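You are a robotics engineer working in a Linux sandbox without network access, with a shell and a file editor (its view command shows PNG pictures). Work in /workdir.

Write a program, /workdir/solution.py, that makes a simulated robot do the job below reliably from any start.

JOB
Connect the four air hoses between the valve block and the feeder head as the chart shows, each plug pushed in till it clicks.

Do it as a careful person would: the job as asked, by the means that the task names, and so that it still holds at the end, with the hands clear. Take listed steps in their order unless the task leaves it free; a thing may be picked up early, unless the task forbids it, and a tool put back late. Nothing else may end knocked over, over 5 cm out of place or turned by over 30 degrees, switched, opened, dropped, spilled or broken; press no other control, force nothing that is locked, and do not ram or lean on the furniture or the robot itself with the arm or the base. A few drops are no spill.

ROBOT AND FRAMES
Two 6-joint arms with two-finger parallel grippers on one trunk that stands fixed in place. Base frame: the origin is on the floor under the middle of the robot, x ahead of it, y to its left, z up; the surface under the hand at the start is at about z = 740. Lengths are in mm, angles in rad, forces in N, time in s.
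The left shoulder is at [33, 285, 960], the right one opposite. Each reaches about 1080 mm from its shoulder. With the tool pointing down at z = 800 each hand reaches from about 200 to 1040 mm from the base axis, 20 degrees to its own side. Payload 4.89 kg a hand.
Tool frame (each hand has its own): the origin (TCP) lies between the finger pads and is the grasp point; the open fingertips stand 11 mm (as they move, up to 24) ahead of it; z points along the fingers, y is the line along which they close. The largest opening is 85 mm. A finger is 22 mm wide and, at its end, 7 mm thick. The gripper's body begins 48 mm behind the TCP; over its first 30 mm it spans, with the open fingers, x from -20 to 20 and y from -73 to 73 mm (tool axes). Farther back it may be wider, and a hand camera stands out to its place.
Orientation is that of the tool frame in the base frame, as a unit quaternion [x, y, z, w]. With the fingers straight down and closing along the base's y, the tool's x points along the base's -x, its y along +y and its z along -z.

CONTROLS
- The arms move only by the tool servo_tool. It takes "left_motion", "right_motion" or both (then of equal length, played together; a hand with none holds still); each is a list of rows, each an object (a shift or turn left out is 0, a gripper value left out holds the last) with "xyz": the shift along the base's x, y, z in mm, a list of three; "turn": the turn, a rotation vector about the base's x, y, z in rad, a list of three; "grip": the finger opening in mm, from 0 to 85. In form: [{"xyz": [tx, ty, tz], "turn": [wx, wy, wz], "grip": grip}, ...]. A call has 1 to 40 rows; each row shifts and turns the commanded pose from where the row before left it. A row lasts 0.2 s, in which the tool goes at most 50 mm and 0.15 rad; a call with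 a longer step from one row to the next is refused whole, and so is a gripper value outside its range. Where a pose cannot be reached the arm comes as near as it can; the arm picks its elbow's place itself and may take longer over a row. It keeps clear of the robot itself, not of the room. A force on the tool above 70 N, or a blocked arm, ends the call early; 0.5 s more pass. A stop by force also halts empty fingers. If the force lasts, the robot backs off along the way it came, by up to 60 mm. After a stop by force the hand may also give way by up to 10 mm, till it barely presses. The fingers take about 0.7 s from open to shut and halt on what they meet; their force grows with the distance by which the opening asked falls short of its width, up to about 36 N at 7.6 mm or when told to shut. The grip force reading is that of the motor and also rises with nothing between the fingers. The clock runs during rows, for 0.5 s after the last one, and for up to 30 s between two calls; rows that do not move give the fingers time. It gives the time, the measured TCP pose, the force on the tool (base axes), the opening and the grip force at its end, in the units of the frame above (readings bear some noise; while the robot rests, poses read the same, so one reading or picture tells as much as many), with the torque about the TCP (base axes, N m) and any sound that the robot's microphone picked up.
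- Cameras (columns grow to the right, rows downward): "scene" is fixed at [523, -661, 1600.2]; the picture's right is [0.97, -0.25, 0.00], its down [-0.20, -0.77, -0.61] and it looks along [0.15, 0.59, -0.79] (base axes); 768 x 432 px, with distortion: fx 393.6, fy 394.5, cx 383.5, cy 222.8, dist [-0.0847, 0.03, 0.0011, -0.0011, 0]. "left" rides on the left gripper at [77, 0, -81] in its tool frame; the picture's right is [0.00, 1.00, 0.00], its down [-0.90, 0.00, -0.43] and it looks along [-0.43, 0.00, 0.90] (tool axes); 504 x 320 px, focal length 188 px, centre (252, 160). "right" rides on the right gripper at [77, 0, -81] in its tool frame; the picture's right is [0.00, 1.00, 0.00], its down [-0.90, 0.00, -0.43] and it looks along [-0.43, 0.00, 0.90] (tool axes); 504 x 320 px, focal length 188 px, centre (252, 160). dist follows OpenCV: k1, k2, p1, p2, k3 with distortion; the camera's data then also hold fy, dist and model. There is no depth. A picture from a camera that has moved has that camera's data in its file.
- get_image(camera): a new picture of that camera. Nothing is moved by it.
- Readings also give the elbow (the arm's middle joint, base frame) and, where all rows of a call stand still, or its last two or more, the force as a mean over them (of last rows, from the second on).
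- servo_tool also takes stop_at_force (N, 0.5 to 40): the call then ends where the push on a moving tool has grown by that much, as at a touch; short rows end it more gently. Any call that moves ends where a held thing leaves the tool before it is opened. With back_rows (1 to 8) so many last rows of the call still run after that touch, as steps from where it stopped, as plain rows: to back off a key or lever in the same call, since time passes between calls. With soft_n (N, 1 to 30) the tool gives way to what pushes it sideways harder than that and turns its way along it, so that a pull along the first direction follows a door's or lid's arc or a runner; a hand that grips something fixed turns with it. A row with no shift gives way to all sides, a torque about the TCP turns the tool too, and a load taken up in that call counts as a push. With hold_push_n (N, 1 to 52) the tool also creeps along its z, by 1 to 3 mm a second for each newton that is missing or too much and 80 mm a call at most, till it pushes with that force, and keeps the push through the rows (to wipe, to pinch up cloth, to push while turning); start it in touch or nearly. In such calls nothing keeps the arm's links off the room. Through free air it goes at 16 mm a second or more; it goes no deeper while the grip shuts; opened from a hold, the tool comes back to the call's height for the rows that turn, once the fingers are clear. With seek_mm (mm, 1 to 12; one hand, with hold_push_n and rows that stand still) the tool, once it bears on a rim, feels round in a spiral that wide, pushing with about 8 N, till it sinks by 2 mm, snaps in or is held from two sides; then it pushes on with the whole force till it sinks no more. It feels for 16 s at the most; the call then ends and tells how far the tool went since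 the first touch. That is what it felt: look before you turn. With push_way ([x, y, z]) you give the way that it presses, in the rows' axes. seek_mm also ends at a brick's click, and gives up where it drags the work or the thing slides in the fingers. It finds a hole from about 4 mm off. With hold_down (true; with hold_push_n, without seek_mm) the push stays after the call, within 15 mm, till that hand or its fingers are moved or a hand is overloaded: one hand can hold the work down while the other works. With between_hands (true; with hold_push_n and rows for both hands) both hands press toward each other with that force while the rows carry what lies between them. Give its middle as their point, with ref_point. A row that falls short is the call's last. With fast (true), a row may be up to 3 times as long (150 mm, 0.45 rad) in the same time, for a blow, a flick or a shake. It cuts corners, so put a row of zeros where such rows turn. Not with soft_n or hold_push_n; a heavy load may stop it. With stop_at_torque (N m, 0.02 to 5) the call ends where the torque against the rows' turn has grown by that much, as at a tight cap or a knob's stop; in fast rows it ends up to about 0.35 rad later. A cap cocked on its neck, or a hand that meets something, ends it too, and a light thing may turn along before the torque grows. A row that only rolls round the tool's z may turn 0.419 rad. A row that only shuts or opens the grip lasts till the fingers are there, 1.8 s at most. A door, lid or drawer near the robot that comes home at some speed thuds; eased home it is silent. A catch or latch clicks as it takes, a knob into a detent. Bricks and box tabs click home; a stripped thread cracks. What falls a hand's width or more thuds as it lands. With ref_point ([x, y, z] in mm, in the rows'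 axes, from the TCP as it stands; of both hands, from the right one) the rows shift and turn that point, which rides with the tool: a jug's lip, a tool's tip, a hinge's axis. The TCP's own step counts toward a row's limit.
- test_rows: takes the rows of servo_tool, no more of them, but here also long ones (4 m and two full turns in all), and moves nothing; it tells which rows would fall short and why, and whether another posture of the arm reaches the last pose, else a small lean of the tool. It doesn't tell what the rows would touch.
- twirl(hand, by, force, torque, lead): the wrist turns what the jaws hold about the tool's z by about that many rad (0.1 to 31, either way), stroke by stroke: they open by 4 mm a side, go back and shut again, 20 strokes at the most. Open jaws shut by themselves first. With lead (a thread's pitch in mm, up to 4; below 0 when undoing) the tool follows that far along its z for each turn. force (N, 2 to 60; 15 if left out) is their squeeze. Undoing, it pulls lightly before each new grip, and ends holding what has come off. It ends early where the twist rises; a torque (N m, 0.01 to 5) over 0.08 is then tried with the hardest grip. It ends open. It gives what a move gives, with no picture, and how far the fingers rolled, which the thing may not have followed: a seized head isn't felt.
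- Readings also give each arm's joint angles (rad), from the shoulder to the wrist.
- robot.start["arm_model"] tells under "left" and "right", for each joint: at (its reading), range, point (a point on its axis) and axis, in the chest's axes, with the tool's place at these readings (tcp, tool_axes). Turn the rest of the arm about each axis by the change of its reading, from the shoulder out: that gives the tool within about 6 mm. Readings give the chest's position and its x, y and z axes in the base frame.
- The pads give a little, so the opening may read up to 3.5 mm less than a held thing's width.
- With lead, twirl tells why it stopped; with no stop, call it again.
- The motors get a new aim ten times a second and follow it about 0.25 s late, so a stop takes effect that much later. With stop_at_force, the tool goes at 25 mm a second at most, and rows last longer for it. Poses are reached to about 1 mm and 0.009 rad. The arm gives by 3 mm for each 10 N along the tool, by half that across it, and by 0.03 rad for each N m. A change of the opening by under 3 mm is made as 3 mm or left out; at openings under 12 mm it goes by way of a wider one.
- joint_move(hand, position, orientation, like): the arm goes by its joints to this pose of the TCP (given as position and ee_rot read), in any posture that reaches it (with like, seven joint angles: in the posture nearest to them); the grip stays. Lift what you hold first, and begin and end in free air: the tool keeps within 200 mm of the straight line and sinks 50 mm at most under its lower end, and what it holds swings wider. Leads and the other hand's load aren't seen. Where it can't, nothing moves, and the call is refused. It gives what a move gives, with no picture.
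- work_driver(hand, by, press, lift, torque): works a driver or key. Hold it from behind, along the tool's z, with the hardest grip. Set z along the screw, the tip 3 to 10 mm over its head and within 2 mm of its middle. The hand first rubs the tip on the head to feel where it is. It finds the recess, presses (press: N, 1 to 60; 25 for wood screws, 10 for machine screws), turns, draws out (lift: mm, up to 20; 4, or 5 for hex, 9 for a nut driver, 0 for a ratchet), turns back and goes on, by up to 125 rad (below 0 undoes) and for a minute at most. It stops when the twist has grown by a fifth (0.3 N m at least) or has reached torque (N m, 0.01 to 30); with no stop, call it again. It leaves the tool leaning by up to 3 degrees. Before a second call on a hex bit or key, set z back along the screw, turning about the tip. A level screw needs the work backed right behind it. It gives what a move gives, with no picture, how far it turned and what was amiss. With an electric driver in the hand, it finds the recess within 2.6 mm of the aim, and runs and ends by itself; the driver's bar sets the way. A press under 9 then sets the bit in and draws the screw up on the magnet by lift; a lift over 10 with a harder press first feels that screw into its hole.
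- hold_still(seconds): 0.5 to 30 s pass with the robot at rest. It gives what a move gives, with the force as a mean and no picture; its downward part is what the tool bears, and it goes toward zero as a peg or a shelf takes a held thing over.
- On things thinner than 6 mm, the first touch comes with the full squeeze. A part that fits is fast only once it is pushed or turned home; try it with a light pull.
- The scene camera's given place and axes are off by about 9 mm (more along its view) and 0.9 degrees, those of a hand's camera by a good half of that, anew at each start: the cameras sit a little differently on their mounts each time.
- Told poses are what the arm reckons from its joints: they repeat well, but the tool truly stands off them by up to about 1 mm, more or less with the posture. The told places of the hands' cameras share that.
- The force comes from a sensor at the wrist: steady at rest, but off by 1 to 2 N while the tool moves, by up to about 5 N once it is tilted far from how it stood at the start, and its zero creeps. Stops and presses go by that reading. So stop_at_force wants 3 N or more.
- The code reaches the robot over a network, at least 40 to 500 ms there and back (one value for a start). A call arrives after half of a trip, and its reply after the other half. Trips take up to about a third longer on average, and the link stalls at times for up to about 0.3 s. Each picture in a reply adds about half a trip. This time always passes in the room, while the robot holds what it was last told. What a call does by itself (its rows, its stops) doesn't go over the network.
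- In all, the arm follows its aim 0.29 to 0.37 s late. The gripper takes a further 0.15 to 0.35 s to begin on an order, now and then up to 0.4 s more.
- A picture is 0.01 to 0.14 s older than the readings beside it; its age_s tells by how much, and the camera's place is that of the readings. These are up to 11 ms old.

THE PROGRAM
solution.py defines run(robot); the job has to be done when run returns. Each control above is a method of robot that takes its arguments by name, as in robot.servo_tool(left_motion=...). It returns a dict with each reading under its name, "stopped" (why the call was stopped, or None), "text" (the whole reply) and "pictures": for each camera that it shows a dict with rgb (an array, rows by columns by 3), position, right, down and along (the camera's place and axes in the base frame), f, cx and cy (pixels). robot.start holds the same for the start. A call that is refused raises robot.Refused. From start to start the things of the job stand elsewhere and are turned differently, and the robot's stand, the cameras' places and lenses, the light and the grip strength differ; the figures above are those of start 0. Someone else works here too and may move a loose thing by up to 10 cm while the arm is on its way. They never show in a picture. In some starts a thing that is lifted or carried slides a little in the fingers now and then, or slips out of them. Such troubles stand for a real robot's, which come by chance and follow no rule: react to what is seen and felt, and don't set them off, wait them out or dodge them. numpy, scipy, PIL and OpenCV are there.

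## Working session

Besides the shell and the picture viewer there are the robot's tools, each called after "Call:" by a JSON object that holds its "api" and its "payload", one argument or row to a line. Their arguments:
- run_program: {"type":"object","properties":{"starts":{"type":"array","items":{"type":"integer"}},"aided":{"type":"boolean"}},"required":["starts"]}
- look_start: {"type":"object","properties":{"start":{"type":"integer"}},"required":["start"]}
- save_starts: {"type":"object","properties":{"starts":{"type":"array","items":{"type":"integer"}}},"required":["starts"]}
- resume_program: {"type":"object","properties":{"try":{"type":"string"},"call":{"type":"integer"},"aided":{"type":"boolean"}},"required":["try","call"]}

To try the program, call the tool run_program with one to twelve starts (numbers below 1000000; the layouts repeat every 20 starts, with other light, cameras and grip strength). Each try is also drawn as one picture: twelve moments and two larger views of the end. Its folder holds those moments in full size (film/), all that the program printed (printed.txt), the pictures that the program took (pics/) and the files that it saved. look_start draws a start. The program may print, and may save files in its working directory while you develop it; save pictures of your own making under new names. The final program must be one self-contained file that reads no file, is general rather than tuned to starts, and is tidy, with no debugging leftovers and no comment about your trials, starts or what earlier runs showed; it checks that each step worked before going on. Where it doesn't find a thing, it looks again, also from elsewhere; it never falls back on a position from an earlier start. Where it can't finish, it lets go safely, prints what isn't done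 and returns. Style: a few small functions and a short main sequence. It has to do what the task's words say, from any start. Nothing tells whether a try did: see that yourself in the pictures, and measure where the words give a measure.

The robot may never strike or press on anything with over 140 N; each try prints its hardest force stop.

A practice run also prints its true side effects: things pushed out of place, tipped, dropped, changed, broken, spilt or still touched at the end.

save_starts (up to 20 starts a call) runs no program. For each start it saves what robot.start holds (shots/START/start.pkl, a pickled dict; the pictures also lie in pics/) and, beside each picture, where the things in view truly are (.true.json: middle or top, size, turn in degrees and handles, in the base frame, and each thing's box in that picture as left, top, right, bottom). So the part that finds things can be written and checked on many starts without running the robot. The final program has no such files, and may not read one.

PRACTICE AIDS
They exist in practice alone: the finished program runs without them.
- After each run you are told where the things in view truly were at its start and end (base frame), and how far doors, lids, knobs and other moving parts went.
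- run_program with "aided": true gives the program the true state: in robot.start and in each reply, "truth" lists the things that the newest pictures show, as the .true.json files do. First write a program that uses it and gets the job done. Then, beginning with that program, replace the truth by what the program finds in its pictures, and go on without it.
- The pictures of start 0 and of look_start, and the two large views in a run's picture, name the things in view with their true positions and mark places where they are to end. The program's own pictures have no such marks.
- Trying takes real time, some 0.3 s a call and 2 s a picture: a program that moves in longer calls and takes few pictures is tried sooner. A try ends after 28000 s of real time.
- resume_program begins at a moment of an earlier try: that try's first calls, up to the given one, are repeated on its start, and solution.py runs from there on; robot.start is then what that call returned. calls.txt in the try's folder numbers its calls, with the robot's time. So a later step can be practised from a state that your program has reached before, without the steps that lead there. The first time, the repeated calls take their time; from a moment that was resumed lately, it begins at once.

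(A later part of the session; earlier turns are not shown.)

```bash
cd /workdir && cat src/a_geom.py src/b_view.py src/c_plug.py
```

```text
"""Connect the four air hoses between the valve block and the feeder head.

Lengths are in mm, angles in rad, forces in N, all in the robot's base frame.
"""
from contextlib import contextmanager
from dataclasses import dataclass
from itertools import product

import cv2
import numpy as np
from scipy.optimize import least_squares
from scipy.spatial import cKDTree
from scipy.spatial.transform import Rotation
from scipy.special import expit

# The chart, and each block's ports from left to right.
CHART = {"red": ("1", "CARRY"), "green": ("4", "BLOW"), "blue": ("3", "FOOT"), "yellow": ("2", "LIFT")}
PORT_NAMES = (("1", "2", "3", "4"), ("LIFT", "CARRY", "BLOW", "FOOT"))

BENCH = 740.0
PORT_Z, PORT_PITCH, RING_IN, RING_OUT = BENCH + 47.6, 46.0, 4.7, 10.4
# A plug's parts: (from, to, radius) along its axis, from the middle of the barrel.
BARREL, COLLAR, NOSE, HOSE_END = (-13, 13, 7.4), (-22, -13, 5.1), (13, 27, 3.25), (-32, -22, 2.5)
LYING_Z = BENCH + BARREL[2]
PAINT = {"red": (180, 62, 58), "green": (70, 155, 90), "blue": (60, 100, 170),
         "yellow": (200, 178, 55), "brass": (165, 130, 62), "bench": (186, 180, 164)}

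# The fingertips stand FINGER ahead of the TCP; a barrel is held GRIP ahead of it, with this lean.
FINGER, GRIP, LEAN = 23.3, 19.6, np.radians(15)
SEAT = 14.0  # how deep a nose goes in
PECKS = ((0, 2), (0, -2), (2, 0), (-2, 0), (0, 4), (0, -4), (2.5, 3), (-2.5, 3), (2.5, -3), (-2.5, -3))

SIDE = {"left": 1.0, "right": -1.0}
UP = np.array([0.0, 0.0, 1.0])
DEG = np.pi / 180


# ---------------------------------------------------------------- geometry

def heading(yaw, pitch=0.0):
    return np.array([np.cos(yaw) * np.cos(pitch), np.sin(yaw) * np.cos(pitch), np.sin(pitch)])


def left_of(yaw):
    return heading(yaw + np.pi / 2)


def bearing(vector):
    return np.arctan2(vector[1], vector[0])


def wrap(angle):
    return (angle + np.pi) % (2 * np.pi) - np.pi


def length(vector):
    return np.linalg.norm(vector, axis=-1)


def distance_on_plan(points, others):
    """Each point's distance from the nearest of the others, seen from above."""
    return cKDTree(np.reshape(others, (-1, 3))[:, :2]).query(points[..., :2])[0]


def turned(rotation_vector):
    return Rotation.from_rotvec(rotation_vector).as_matrix()


def frame_of(yaw, roll=0.0, pitch=0.0):
    """Columns: ahead, left and up. Roll tips the up axis to the right, pitch lifts the front."""
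    return Rotation.from_euler("ZXY", [yaw, roll, -pitch]).as_matrix()


def tool_axes(yaw, roll=0.0, lean=0.0):
    """Fingers down and closing across the yaw; lean takes the wrist back, roll to the right."""
    return frame_of(yaw, roll, lean) * [-1, 1, -1]


def grid(*spans):
    """All combinations of the spans' values, with the coordinates in the last dimension."""
    return np.stack(np.meshgrid(*spans, indexing="ij"), -1)


@dataclass
class Pose:
    point: np.ndarray
    frame: np.ndarray
    score: float = 0.0

    axis = property(lambda self: self.frame[:, 0])
    yaw = property(lambda self: bearing(self.axis))
    pitch = property(lambda self: np.arcsin(self.axis[2]))

    def at(self, local):
        return self.point + np.asarray(local) @ self.frame.T

    def local(self, points):
        return (points - self.point) @ self.frame

    def shifted(self, *local):
        return Pose(self.at(local), self.frame)

    def raised(self, height):
        return Pose(self.point + height * UP, self.frame)

    def inverse(self):
        return Pose(-self.point @ self.frame, self.frame.T)

    def __mul__(self, other):
        return Pose(self.at(other.point), self.frame @ other.frame)


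class Setback(Exception):
    """A step did not work out and has to be tried again."""


@contextmanager
def excused():
    """Report a setback and go on."""
    try:
        yield
    except Setback as setback:
        print(setback)


# ---------------------------------------------------------------- pictures

class View:
    """A hand camera's picture, read with what its arm has learnt of the camera's mount and colour cast."""

    def __init__(self, arm, picture):
        self.arm, self.picture = arm, picture
        self.middle = np.array([picture["cx"], picture["cy"]]) - 0.5
        self.rgb = (picture["rgb"] / arm.cast).astype(np.float32)
        self.grey = self.rgb.mean(2)
        self.yellowness = np.clip(np.minimum(self.rgb[..., 0], 1.25 * self.rgb[..., 1]) - self.rgb[..., 2], 0, None)

    def camera(self):
        axes, mount = np.column_stack([self.picture[key] for key in ("right", "down", "along")]), self.arm.mount
        return self.picture["position"] + axes @ mount[:3], axes @ turned(mount[3:6]), self.picture["f"] * (1 + mount[6])

    eye = property(lambda self: self.camera()[0])

    def project(self, points):
        eye, axes, focal = self.camera()
        local = (points - eye) @ axes
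        return local[..., :2] / np.maximum(local[..., 2:], 1e-3) * focal + self.middle

    def rays(self):
        _, axes, focal = self.camera()
        pixels = grid(*map(np.arange, self.grey.shape))[..., ::-1]
        rays = np.insert((pixels - self.middle) / focal, 2, 1.0, axis=-1) @ axes.T
        return rays / length(rays)[..., None]

    def sample(self, image, points):
        """The image's values at a two-dimensional array of points."""
        pixels = np.clip(self.project(points), -1e4, 1e4).astype(np.float32)
        return cv2.remap(image, pixels[..., 0], pixels[..., 1], cv2.INTER_LINEAR)

    def likeness(self, colour, base):
        """For each pixel, how far its colour has gone from a base colour to this one, whatever its shade."""
        def chroma(rgb):
            return (rgb @ np.array([1, -0.5 + 0.866j, -0.5 - 0.866j])) / (np.max(rgb, -1) + 20)

        ratio = (chroma(self.rgb) - chroma(np.array(base))) / (chroma(np.array(PAINT[colour])) - chroma(np.array(base)))
        return np.float32(ratio.real - 1.3 * abs(ratio.imag))

    def tint(self, colour):
        """For each pixel, from 0 to 1, how clearly it has this colour."""
        floor = 0.42 if colour == "blue" else 0.22
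        return np.clip((self.likeness(colour, (0, 0, 0)) - floor) / (0.8 - floor), 0, 1)

    def shows(self, colour):
        """The pixels that have this colour, even if only a thin hose on the bench gives it to them."""
        return np.float32(self.likeness(colour, PAINT["bench"]) > (0.47 if colour == "blue" else 0.25))


# ---------------------------------------------------------------- seeing plugs

def plug_likeness(view, tint, brass, centres, yaw):
    """How well a barrel with a nose before it and a hose behind it fits at each of the centres."""
    axis = heading(yaw)
    across = np.cross(centres - view.eye, axis)
    across /= length(across)[:, None]

    def probe(image, along, sideways):
        s, t = grid(along, sideways).reshape(-1, 2).T
        return view.sample(image, centres[:, None] + s[:, None] * axis + t[:, None] * across[:, None])

    barrel = probe(tint, (-9, -3, 3, 9), (-4.5, 0, 4.5)).mean(1)
    around = (probe(tint, (-9, 0, 9), (-12, 12)).mean(1) + probe(tint, (-24, 24), (-7, 7)).mean(1)) / 2
    hose = probe(tint, (-32, -38), (-3, 0, 3)).reshape(-1, 2, 3).max(2).mean(1)
    ends = hose + probe(brass, (20, 24), (0,)).mean(1) - probe(tint, (37, 43), (0,)).mean(1)
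    return barrel * (0.6 + 0.2 * ends) - 0.7 * around


def lying_plugs(views, colour):
    """Rough poses, best first, of the plugs of this colour that all the views show at the bench's height."""
    maps = [(view, view.tint(colour), view.tint("brass")) for view in views]
    spots = grid(np.arange(-350, 350, 2.0), np.arange(-400, 400, 2.0), [0])[:, :, 0] + [*views[0].eye[:2], LYING_Z]
    solid = np.min([cv2.blur(view.sample(tint, spots), (5, 5)) for view, tint, _ in maps], 0)
    centres = spots[solid > 0.55][:20000]
    if not len(centres):
        return []
    yaws = np.arange(-180, 180, 10) * DEG
    scores = np.array([np.mean([plug_likeness(*m, centres, yaw) for m in maps], 0) for yaw in yaws])
    best, plugs = scores.max(0), []
    while best.max() > 0.42:
        k = best.argmax()
        plugs.append(Pose(centres[k], frame_of(yaws[scores[:, k].argmax()]), best[k]))
        best[(length(centres - centres[k]) < 20) | (length(centres - plugs[-1].at([20, 0, 0])) < 12)] = 0
    return plugs


def coverage(eye, rays, plug, part, blur, swell=0.0):
    """How much of each ray's pixel a cylindrical part of the plug covers."""
    start, end, radius = part
    offset = eye - plug.point
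    cos = rays @ plug.axis
    sin = np.sqrt(1 - cos ** 2) + 1e-6
    side = rays @ np.cross(plug.axis, offset) / sin
    along = (offset @ plug.axis - cos * (rays @ offset)) / sin ** 2
    chord = np.sqrt(np.maximum(radius ** 2 - side ** 2, 0))
    beyond = (abs(along - (start + end) / 2) - (end - start) / 2) * sin - chord * abs(cos)
    return expit((radius - abs(side)) / blur + swell) * expit(swell - beyond / blur)


def fit_plug(views, colour, guess, leeway):
    """Fit the plug's outline to the views; the score tells how much of the barrel shows its colour.

    The leeway says how far the guess may be off along, across and up, and in yaw and pitch.
    """
    yellow = float(colour == "yellow")
    looks = {HOSE_END: (1, 0.7 * yellow), COLLAR: (0, 0), BARREL: (1, 0.7 * yellow), NOSE: (0.6 * yellow, 0.8)}
    samples = []
    for view in views:
        rays = view.rays()
        hidden = cv2.dilate(sum(view.shows(name) for name in CHART if name != colour), np.ones((3, 3))) > 0
        near = (coverage(view.eye, rays, guess, (-29, 31, 13), 1.0) > 0.5) & ~hidden
        near |= coverage(view.eye, rays, guess, (14, 31, 7), 1.0) > 0.5
        seen = np.column_stack([view.tint(name)[near] for name in (colour, "brass")])
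        samples.append((view.eye, rays[near], seen, 0.4 * length(guess.point - view.eye) / view.camera()[2]))

    def pose(x):
        x = x[:5] * leeway
        return guess * Pose(x[:3], frame_of(x[3], 0, x[4]))

    def draw(x, eye, rays, blur, paint):
        drawn = 0
        for part in sorted(looks, reverse=bool(guess.local(eye)[0] < 0)):
            cover = coverage(eye, rays, pose(x), part, blur, -x[5] if part == COLLAR else x[5])
            drawn = drawn + cover[:, None] * (np.array(paint(part)) - drawn)
        return drawn

    def misfit(x):
        return np.concatenate([(draw(x, eye, rays, blur, looks.get) - seen).ravel()
                               for eye, rays, seen, blur in samples] + [0.6 * x])

    def score(eye, rays, seen, blur):
        barrel, doubt = draw(fitted, eye, rays, blur, lambda part: [part == BARREL])[:, 0], 12 / blur ** 2
        return (barrel @ seen[:, 0] + 0.55 * doubt) / (barrel.sum() + doubt)

    fitted = least_squares(misfit, np.zeros(6), loss="soft_l1", f_scale=0.5, max_nfev=30).x
    plug = pose(fitted)
    plug.score = min(score(*sample) for sample in samples)
    return plug


def strand(views, colour, around):
    """The points near a place at which all the views show this colour."""
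    span = np.arange(-130, 130, 2.5)
    points = grid(span, span, np.arange(2.5, 60, 2.5)).reshape(len(span), -1, 3) + [*around[:2], BENCH]
    return points[np.min([view.sample(view.shows(colour), points) for view in views], 0) > 0.3]


def hose_behind(plug, points):
    """Poses along a plug's hose, as far back as its points can be followed."""
    poses = [plug.shifted(-24, 0, 0)]
    while len(poses) < 8:
        near = points[length((points - poses[-1].at([-14, 0, 0])) * [1, 1, 0.6]) < 8]
        if not len(near):
            break
        poses.append(Pose(near.mean(0), frame_of(bearing(poses[-1].point - near.mean(0)))))
    return poses[1:]
```

```bash
cd /workdir && cat src/d_block.py src/e_arm.py src/f_cell.py
```

```text
# ---------------------------------------------------------------- seeing blocks

class Block:
    """A valve block or feeder head. Its pose lies amid its ports, with the axis pointing into them."""
    ACROSS = PORT_PITCH * np.array([1.5, 0.5, -0.5, -1.5])
    STEP = 0.5
    FACE = grid([0], np.arange(-100, 100, STEP), np.arange(-14, 34, STEP))[0]

    def __init__(self, place):
        self.place = np.array(place, float)  # x, y, z, yaw
        self.face = None
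        self.plugged = set()

    pose = property(lambda self: Pose(self.place[:3], frame_of(self.place[3])))

    def boxes(self):
        """Body, fittings on top and plugs, each as (pose, lower corner, upper corner)."""
        corners = [((0, -100, -60), (80, 100, 37)), ((28, -88, 0), (68, 88, 83))]
        corners += [((-48, self.ACROSS[k] - 8, -8), (0, self.ACROSS[k] + 8, 8)) for k in self.plugged]
        return [(self.pose, np.array(low), np.array(high)) for low, high in corners]


@dataclass
class Port:
    name: str
    colour: str
    block: Block
    index: int
    clicked: bool = False

    pose = property(lambda self: self.block.pose.shifted(0, Block.ACROSS[self.index], 0))
    plugged = property(lambda self: self.index in self.block.plugged)


def port_rows(view):
    """The two best rows of four yellow rings, as (score, block)."""
    step = 3.0
    spots = grid(np.arange(480, 980, step), np.arange(-450, 520, step), [PORT_Z])[:, :, 0]
    tint = view.yellowness / (view.rgb.max(2) + 20)
    circle = [heading(np.pi / 2, k * np.pi / 4) for k in range(8)]
    on = np.sort([view.sample(tint, spots + 7.3 * c) for c in circle], 0)[:6].mean(0)
    off = np.sort([view.sample(tint, spots + 15.0 * c) for c in circle], 0)[2:7].mean(0)
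    ring = np.clip(on - off, -0.1, 0.3)
    yaws = np.arange(-60, 61, 2) * DEG
    scores = np.array([np.mean([cv2.warpAffine(ring, np.float32([[1, 0, v], [0, 1, u]]), ring.shape[::-1])
                                for u, v, _ in np.outer(Block.ACROSS / step, left_of(yaw))], 0) for yaw in yaws])
    rows = []
    for _ in range(2):
        k, i, j = np.unravel_index(scores.argmax(), scores.shape)
        rows.append((scores[k, i, j], Block([*spots[i, j], yaws[k]])))
        scores[:, length(spots - spots[i, j]) < 170] = -1
    return rows


def match_mark(view, image, template, mark, reach):
    """Find a template of a block's face near the pose where it belongs. Gives the match and its pixel."""
    margin = int(reach / Block.STEP)
    spans = [(np.arange(size + 2 * margin) - (size - 1) / 2 - margin) * Block.STEP for size in template.shape]
    match = cv2.matchTemplate(view.sample(image, mark.at(grid([0], *spans)[0])), template, cv2.TM_CCOEFF_NORMED)
    i, j = np.array(np.unravel_index(match[1:-1, 1:-1].argmax(), np.array(match.shape) - 2)) + 1
    peaks = [k - margin + np.clip(0.5 * (a - c) / min(a - 2 * b + c, -1e-9), -1, 1)
             for k, (a, b, c) in ((i, match[i - 1:i + 2, j]), (j, match[i, j - 1:j + 2]))]
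    return match[i, j], view.project(mark.at(np.array([0, *peaks]) * Block.STEP))


def sightings(views, block, reach):
    """The block's free rings and labels that show clearly, as (view, block, spot on the face, pixel)."""
    radius = length(grid(*2 * [np.arange(-26, 27) * Block.STEP]))
    ring = cv2.GaussianBlur(np.float32((radius > RING_IN) & (radius < RING_OUT)), (0, 0), 1.8)
    found = []
    for view, (k, across) in product(views, enumerate(Block.ACROSS)):
        marks = [] if k in block.plugged else [(np.array([0, across, 0]), view.yellowness, ring)]
        if block.face is not None:
            column = int((across + 100) / Block.STEP)
            marks.append((np.array([0, across, 22]), view.grey, block.face[column - 38:column + 39, 51:94]))
        for spot, image, template in marks:
            mark = block.pose.shifted(*spot)
            towards = mark.local(view.eye)
            if length(towards) < 420 and -towards[0] > 0.35 * length(towards):
                match, pixel = match_mark(view, image, template, mark, reach)
                if match > (0.85 if reach < 5 else 0.75):
                    found.append((view, block, spot, pixel))
    return found


def adjust(blocks, views, reaches, arms=()):
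    """Bring the blocks' places, and the given arms' camera mounts, into line with the marks seen."""
    unknowns = [block.place for block in blocks] + [arm.mount for arm in arms]
    expected = np.concatenate([[*block.place[:2], PORT_Z, block.place[3]] for block in blocks] + [np.zeros(7 * len(arms))])
    leeway = np.array([15, 15, 0.5, 0.05] * len(blocks) + [4, 4, 4, 0.008, 0.008, 0.008, 0.004] * len(arms))

    def misfit(x):
        for unknown, values in zip(unknowns, np.split(x, np.cumsum([len(u) for u in unknowns]))):
            unknown[:] = values
        errors = [(view.project(block.pose.at(spot)) - pixel) / 0.4 for view, block, spot, pixel in seen]
        return np.concatenate(errors + [(x - expected) / leeway])

    for reach in reaches:
        seen = [sighting for block in blocks for sighting in sightings(views, block, reach)]
        misfit(least_squares(misfit, np.concatenate(unknowns), loss="soft_l1", x_scale=leeway).x)
    return seen


def search_face(view, block):
    """Put the block where, in a wide range round its last place, its face matches best."""
    image, face = cv2.GaussianBlur(view.grey, (0, 0), 1.0), cv2.blur(block.face, (5, 5))[::5, ::5]
    strip = grid([0], np.arange(-230, 230, 2.5), np.arange(-14, 34, 2.5))[0]
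    hits = []
    for turn, depth in product(np.arange(-30, 31, 3) * DEG, np.arange(-126, 127, 3)):
        pose = block.pose * Pose(np.array([depth, 0, 0]), frame_of(turn))
        match = cv2.matchTemplate(view.sample(image, pose.at(strip)), face, cv2.TM_CCOEFF_NORMED)[:, 0]
        hits.append((match.max(), *pose.at([0, 2.5 * match.argmax() - 130, 0]), pose.yaw))
    block.place[:] = max(hits)[1:]


def track(block, views):
    """Update the block's place from its marks, also if it has been moved. Tells whether they confirm it."""
    before = block.place.copy()
    for moved in (False, True):
        if moved:
            search_face(views[0], block)
        guess = block.place.copy()
        seen = adjust([block], views, (10, 3))
        labels = {spot[1] for _, _, spot, _ in seen if spot[2]}
        if len(seen) >= 4 and len(labels) > moved and length(block.place[:2] - guess[:2]) < 14:
            return True
        block.place[:] = before
    return False


def shows_plug(views, port):
    barrel = port.pose.at(grid([-24, -20, -16], [-4, 0, 4], [0])[:, :, 0])
    return np.median([view.sample(view.tint(port.colour), barrel).mean() for view in views]) > 0.45


# ---------------------------------------------------------------- the arms

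def clearance(points, blocks):
    """Each point's distance from the nearest part of the blocks."""
    gaps = []
    for pose, low, high in (box for block in blocks for box in block.boxes()):
        outside = np.maximum(low - pose.local(points), pose.local(points) - high)
        gaps.append(length(np.maximum(outside, 0)) + np.minimum(outside.max(-1), 0))
    return np.min(gaps, 0)


def hand_outline(opening):
    """Points on the gripper and its camera, in the tool's frame."""
    back = np.arange(0, 140, 6.0)
    half_x = np.interp(back, [42, 46, 92, 98], [11, 20, 20, 38])
    half_y = np.interp(back, [14, 16, 37, 51, 88, 110], [opening / 2 + 7, opening / 2 + 13, opening / 2 + 13,
                                                         31 + 0.45 * opening, 61 + 0.13 * opening, 60])
    edge = [(u, v) for u, v in product(np.linspace(-1, 1, 7), np.linspace(-1, 1, 9)) if max(abs(u), abs(v)) == 1]
    body = [(u * x, v * y, FINGER - s) for s, x, y in zip(back, half_x, half_y) for u, v in edge]
    boxes = [grid([64, 100], [-15, 15], [-110, -74]), grid([-57], [-18, 18], [-140, -92])]
    return np.vstack([body] + [box.reshape(-1, 3) for box in boxes])


class Arm:
    def __init__(self, robot, name):
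        self.robot, self.name, self.side, self.reading = robot, name, SIDE[name], robot.start
        self.shoulder = np.add(robot.start["chest position"], robot.start["arm_model"][name]["point"][0])
        self.mount, self.cast = np.zeros(7), np.ones(3)
        self.corner = None  # beyond this x and y stand the machines beside the bench
        self.clicks = 0
        self.held = None  # the pose of a plug in the tool's frame
        self.full = 0.0  # the opening with that plug in the fingers

    @property
    def pose(self):
        return Pose(np.array(self.reading[self.name + "_position"]),
                    Rotation.from_quat(self.reading[self.name + "_ee_rot"]).as_matrix())

    @property
    def force(self):
        return np.array(self.reading.get(self.name + "_mean force", self.reading[self.name + "_contact_force"]))

    width = property(lambda self: self.reading[self.name + "_width"])
    holding = property(lambda self: self.held is not None and self.width > 0.6 * self.full)

    def look(self):
        return View(self, self.robot.get_image(camera=self.name)["pictures"][self.name])

    def forearm(self, pose):
        """The shoulder's turn for a pose of the tool, and the forearm's end as seen from the shoulder."""
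        wrist = pose.at([0, 0, -242]) - self.shoulder
        turn = bearing(wrist) + self.side * np.arcsin(min(134 / length(wrist[:2]), 1))
        link = np.cross(pose.frame[:, 2], left_of(turn))
        return turn, wrist + 134 * self.side * left_of(turn) - 100 * link / length(link)

    def stretch(self, pose):
        return length(self.forearm(pose)[1])

    def angles(self, pose):
        """The tool's yaw, roll and lean, with the yaw counted the way that the wrist can turn."""
        yaw, roll, pitch = Rotation.from_matrix(pose.frame * [-1, 1, -1]).as_euler("ZXY")
        turn = self.forearm(pose)[0]
        return np.array([turn + wrap(yaw - turn), roll, -pitch])

    def reaches(self, pose):
        turn, end = self.forearm(pose)
        links = np.linspace(self.shoulder, self.shoulder + end, 20)[:, :2]
        strikes = self.corner is not None and np.any(np.all((links - self.corner) * [1, self.side] > -70, axis=1))
        return length(end) < 795 and abs(self.angles(pose)[0] - turn) < 2.85 and not strikes

    def within_reach(self, pose):
        """The pose, drawn towards the middle of the robot's front as far as is needed."""
        way = np.array([480, 150 * self.side, pose.point[2]]) - pose.point
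        poses = [Pose(pose.point + share * way, pose.frame) for share in np.linspace(0, 1, 30)]
        return next((pose for pose in poses if self.reaches(pose)), poses[-1])

    def servo(self, rows, **options):
        try:
            self.reading = self.robot.servo_tool(**{self.name + "_motion": rows}, **options)
        except self.robot.Refused as refusal:
            raise Setback(f"a move was refused: {refusal}")
        self.clicks += "snap" in str(self.reading.get("heard", ""))
        return self.reading["stopped"]

    def shift(self, vector, rows=1, **options):
        return self.servo([{"xyz": (np.asarray(vector) / rows).tolist()}] * rows, **options)

    def grip(self, opening):
        self.servo([{"grip": opening}])

    def way(self, goal, count):
        """Poses from the present one straight to a goal, in so many steps."""
        points = np.linspace(self.pose.point, goal.point, count + 1)
        angles = np.linspace(self.angles(self.pose), self.angles(goal), count + 1)
        return [Pose(point, tool_axes(*three)) for point, three in zip(points, angles)]

    def move(self, goal, step=40, grip=None, guard=None):
        """Go straight to a pose of the tool. A guard is the force at which the way counts as barred."""
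        for _ in range(2):
            start, turn = self.pose.point, abs(self.angles(goal) - self.angles(self.pose)).sum()
            poses = self.way(goal, int(min(max(length(goal.point - start) / step, turn / 0.13), 39)) + 1)
            rows = [{"xyz": (after.point - before.point).tolist(),
                     "turn": Rotation.from_matrix(after.frame @ before.frame.T).as_rotvec().tolist()}
                    for before, after in zip(poses, poses[1:])]
            rows[0].update({} if grip is None else {"grip": grip})
            stopped = self.servo(rows, **({"stop_at_force": guard} if guard else {}))
            if stopped:
                back = start - self.pose.point
                self.shift(back * min(1, 20 / (length(back) + 1)), rows=2)
                raise Setback(stopped)
            if length(goal.point - self.pose.point) < 2.5:
                return
        if length(goal.point - self.pose.point) > 6:
            raise Setback(f"the {self.name} hand fell short of its goal")

    def rise(self, height=BENCH + 200):
        """Draw back along the fingers, then go up to where nothing stands in the way."""
        if self.pose.point[2] < min(height, BENCH + 130) - 10:
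            self.move(self.pose.shifted(0, 0, -70), step=20)
        if self.pose.point[2] < height - 10:
            self.move(self.pose.raised(height - self.pose.point[2]))

    def fly(self, goal, grip=None):
        """Go to a pose over the top of everything on the bench, and round the machines beside it."""
        self.rise()
        *way, over = self.way(goal.raised(max(BENCH + 200 - goal.point[2], 0)), 5)
        for pose in way[1:]:
            if not self.reaches(pose):
                self.move(self.within_reach(pose))
        self.move(over, grip=grip)
        if goal.point[2] < BENCH + 195:
            self.move(goal)

    def park(self):
        home = Pose(np.array([370, 460 * self.side, BENCH + 320]), tool_axes(0))
        if length(self.pose.point - home.point) > 30:
            self.fly(home)

    def carry(self, plug, step=20, guard=6):
        """Move the held plug to a pose."""
        self.move(plug * self.held.inverse(), step, guard=guard)
        if not self.holding:
            raise Setback("the plug slipped out")


# ---------------------------------------------------------------- getting to know the bench

class Cell:
    """The arms and what is known of the bench."""

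    def __init__(self, robot):
        self.arms = [Arm(robot, name) for name in SIDE]
        self.blocks = []
        self.front = self.middle = None  # the bench's front edge, and its middle from left to right
        self.ports = []
        self.last_seen = {}
        self.tried = []  # the tool's poses in earlier grasps

    def other(self, arm):
        return self.arms[arm is self.arms[0]]

    def take(self, arm):
        """Have the other arm out of this one's way."""
        self.other(arm).park()
        return arm

    def neighbour(self, block):
        return self.blocks[block is self.blocks[0]]

    def nearest_arm(self, point):
        return self.take(self.arms[int(point[1] < 0.5 * (self.middle or 0))])

    def room(self, tool, opening):
        """How far the hand stays from the blocks at this pose."""
        return clearance(tool.at(hand_outline(opening)), self.blocks).min()


def facing(point, yaw, lean, back, height):
    return Pose(point - back * heading(yaw) + height * UP, tool_axes(yaw, 0, lean * DEG))


def find_blocks(cell):
    for x, y in ((480, 100), (420, -100), (560, -40), (400, 180)):
        arm = cell.nearest_arm([x, y])
        arm.fly(Pose(np.array([x, y, BENCH + 240]), tool_axes(0, 0, 32 * DEG)), grip=85)
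        rows = port_rows(arm.look())
        if rows[1][0] > 0.13:
            return sorted((block for _, block in rows), key=lambda block: -block.place[1])
    raise Setback("the two blocks are not to be seen")


def bench_edge(view, start, outward):
    """The point at which the pale bench ends, on the way from a start in a direction."""
    spots = Pose(np.array([*start[:2], BENCH]), frame_of(outward)).at(grid(np.arange(0, 400, 4), np.arange(-60, 61, 6), [0])[:, :, 0])
    grey = np.median(view.sample(view.grey, spots), 1)
    return spots[np.argmax(np.cumsum(grey - 0.7 * np.percentile(grey, 90))), 10]


def survey(cell):
    """Find both blocks and the bench's edges, and calibrate the hand cameras on the ports."""
    blocks, views, tops = find_blocks(cell), [], []
    middle = (blocks[0].place[:3] + blocks[1].place[:3]) / 2
    for arm, block in zip(cell.arms, blocks):
        centre, yaw = block.place[:3], block.place[3]
        cell.take(arm).fly(facing(middle, 0, 35, 150, 150), grip=85)
        views.append(arm.look())
        bench = middle + grid(range(-170, -60, 5), range(-200, 200, 5), [BENCH - PORT_Z])[:, :, 0]
        cast = np.median(views[-1].sample(views[-1].rgb, bench), (0, 1)) * arm.cast / PAINT["bench"]
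        arm.cast = cast / cast[1]
        for turn, lean, back, height in ((0, 30, 90, 85), (0.5, 25, 70, 100), (-0.5, 25, 70, 100), (0, 0, 60, 130)):
            arm.move(facing(centre, yaw + turn, lean, back, height))
            views.append(arm.look())
        arm.move(facing(middle + [0, 250 * arm.side, 0], 0, 0, 170, 280))
        tops.append(arm.look())
    seen = adjust(blocks, views, (16, 6, 3), cell.arms)
    if min(sum(sighting[1] is block for sighting in seen) for block in blocks) < 12:
        raise Setback("the ports do not show clearly")
    for block, own in zip(blocks, (views[1:4], views[6:9])):
        block.face = np.median([view.sample(view.grey, block.pose.at(Block.FACE)) for view in own], 0)
    cell.front = np.mean([bench_edge(view, view.eye + [130, 0, 0], np.pi)[0] for view in tops])
    for arm, view in zip(cell.arms, tops):
        arm.corner = np.array([cell.front + 165, bench_edge(view, [cell.front + 130, view.eye[1] + 100 * arm.side], arm.side * np.pi / 2)[1]])
    cell.middle = np.mean([arm.corner[1] for arm in cell.arms])
    # The valve's labels are single digits, the feeder's are words.
    cell.blocks = sorted(blocks, key=lambda block: np.mean(block.face[:, 58:86] > block.face[:, 58:86].mean() * 1.15))
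    cell.ports = [Port(name, colour, block, names.index(name)) for colour, pair in CHART.items()
                  for name, block, names in zip(pair, cell.blocks, PORT_NAMES)]


def look_from(arm, poses):
    views = []
    for pose in map(arm.within_reach, poses):
        arm.move(pose) if views else arm.fly(pose, grip=85)
        views.append(arm.look())
    return views


def look_down(cell, point, offsets):
    """Views of the bench from above, at these offsets from a point."""
    arm = cell.nearest_arm(point)
    over = arm.within_reach(Pose(np.array([point[0], point[1] + 50 * arm.side, BENCH + 195]), tool_axes(0)))
    return look_from(arm, [Pose(over.point + [x, (y - 50) * arm.side, 0], over.frame) for x, y in offsets])


def inspect(cell, block):
    """See where a block stands and which of its ports hold their plugs."""
    for back, height in ((120, 150), (200, 170)):
        poses = [facing(block.place[:3], block.place[3] + turn, 20, back, height) for turn in (0, 0.45, -0.45)]
        views = look_from(cell.nearest_arm(block.place), poses)
        if track(block, views):
            ports = [port for port in cell.ports if port.block is block]
            block.plugged = {port.index for port in ports if shows_plug(views, port)}
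            for port in ports:
                port.clicked &= port.plugged
            return
    raise Setback("a block is not to be seen")


def rests_on_bench(plug):
    return plug.score > 0.5 and abs(plug.point[2] - LYING_Z - 4) < 11 and abs(plug.pitch) < 25 * DEG


def loose_plugs(cell, colour, wanted):
    """Look from place after place till so many plugs of this colour are found."""
    lookouts = [np.array([cell.front + x, cell.middle + y, BENCH])
                for x, y in ((140, 120), (140, -120), (330, 360), (330, -360), (140, 380), (140, -380), (280, 0))]
    hints = cell.last_seen.get(colour, [])
    if hints:
        hint = np.mean(hints, 0)
        lookouts = [hint] + sorted(lookouts, key=lambda point: length(point - hint))
    found = []
    for point in lookouts:
        views = look_down(cell, point, ((10, 50), (10, -50)))
        for name in CHART:
            plugs = [plug for plug in lying_plugs(views, name) if clearance(plug.point, cell.blocks) > 0]
            if plugs and (name == colour or name not in cell.last_seen):
                cell.last_seen[name] = [plug.point for plug in plugs[:2]]
            for rough in plugs[:3] if name == colour else ():
                plug = fit_plug(views, colour, rough, np.array([8, 8, 4, 0.3, 0.1]))
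                if rests_on_bench(plug) and all(length(plug.point - known.point) > 18 for known in found):
                    found.append(plug)
        if len(found) >= wanted:
            break
    if not found:
        raise Setback(f"no loose {colour} plug is to be seen")
    return found[:wanted]
```

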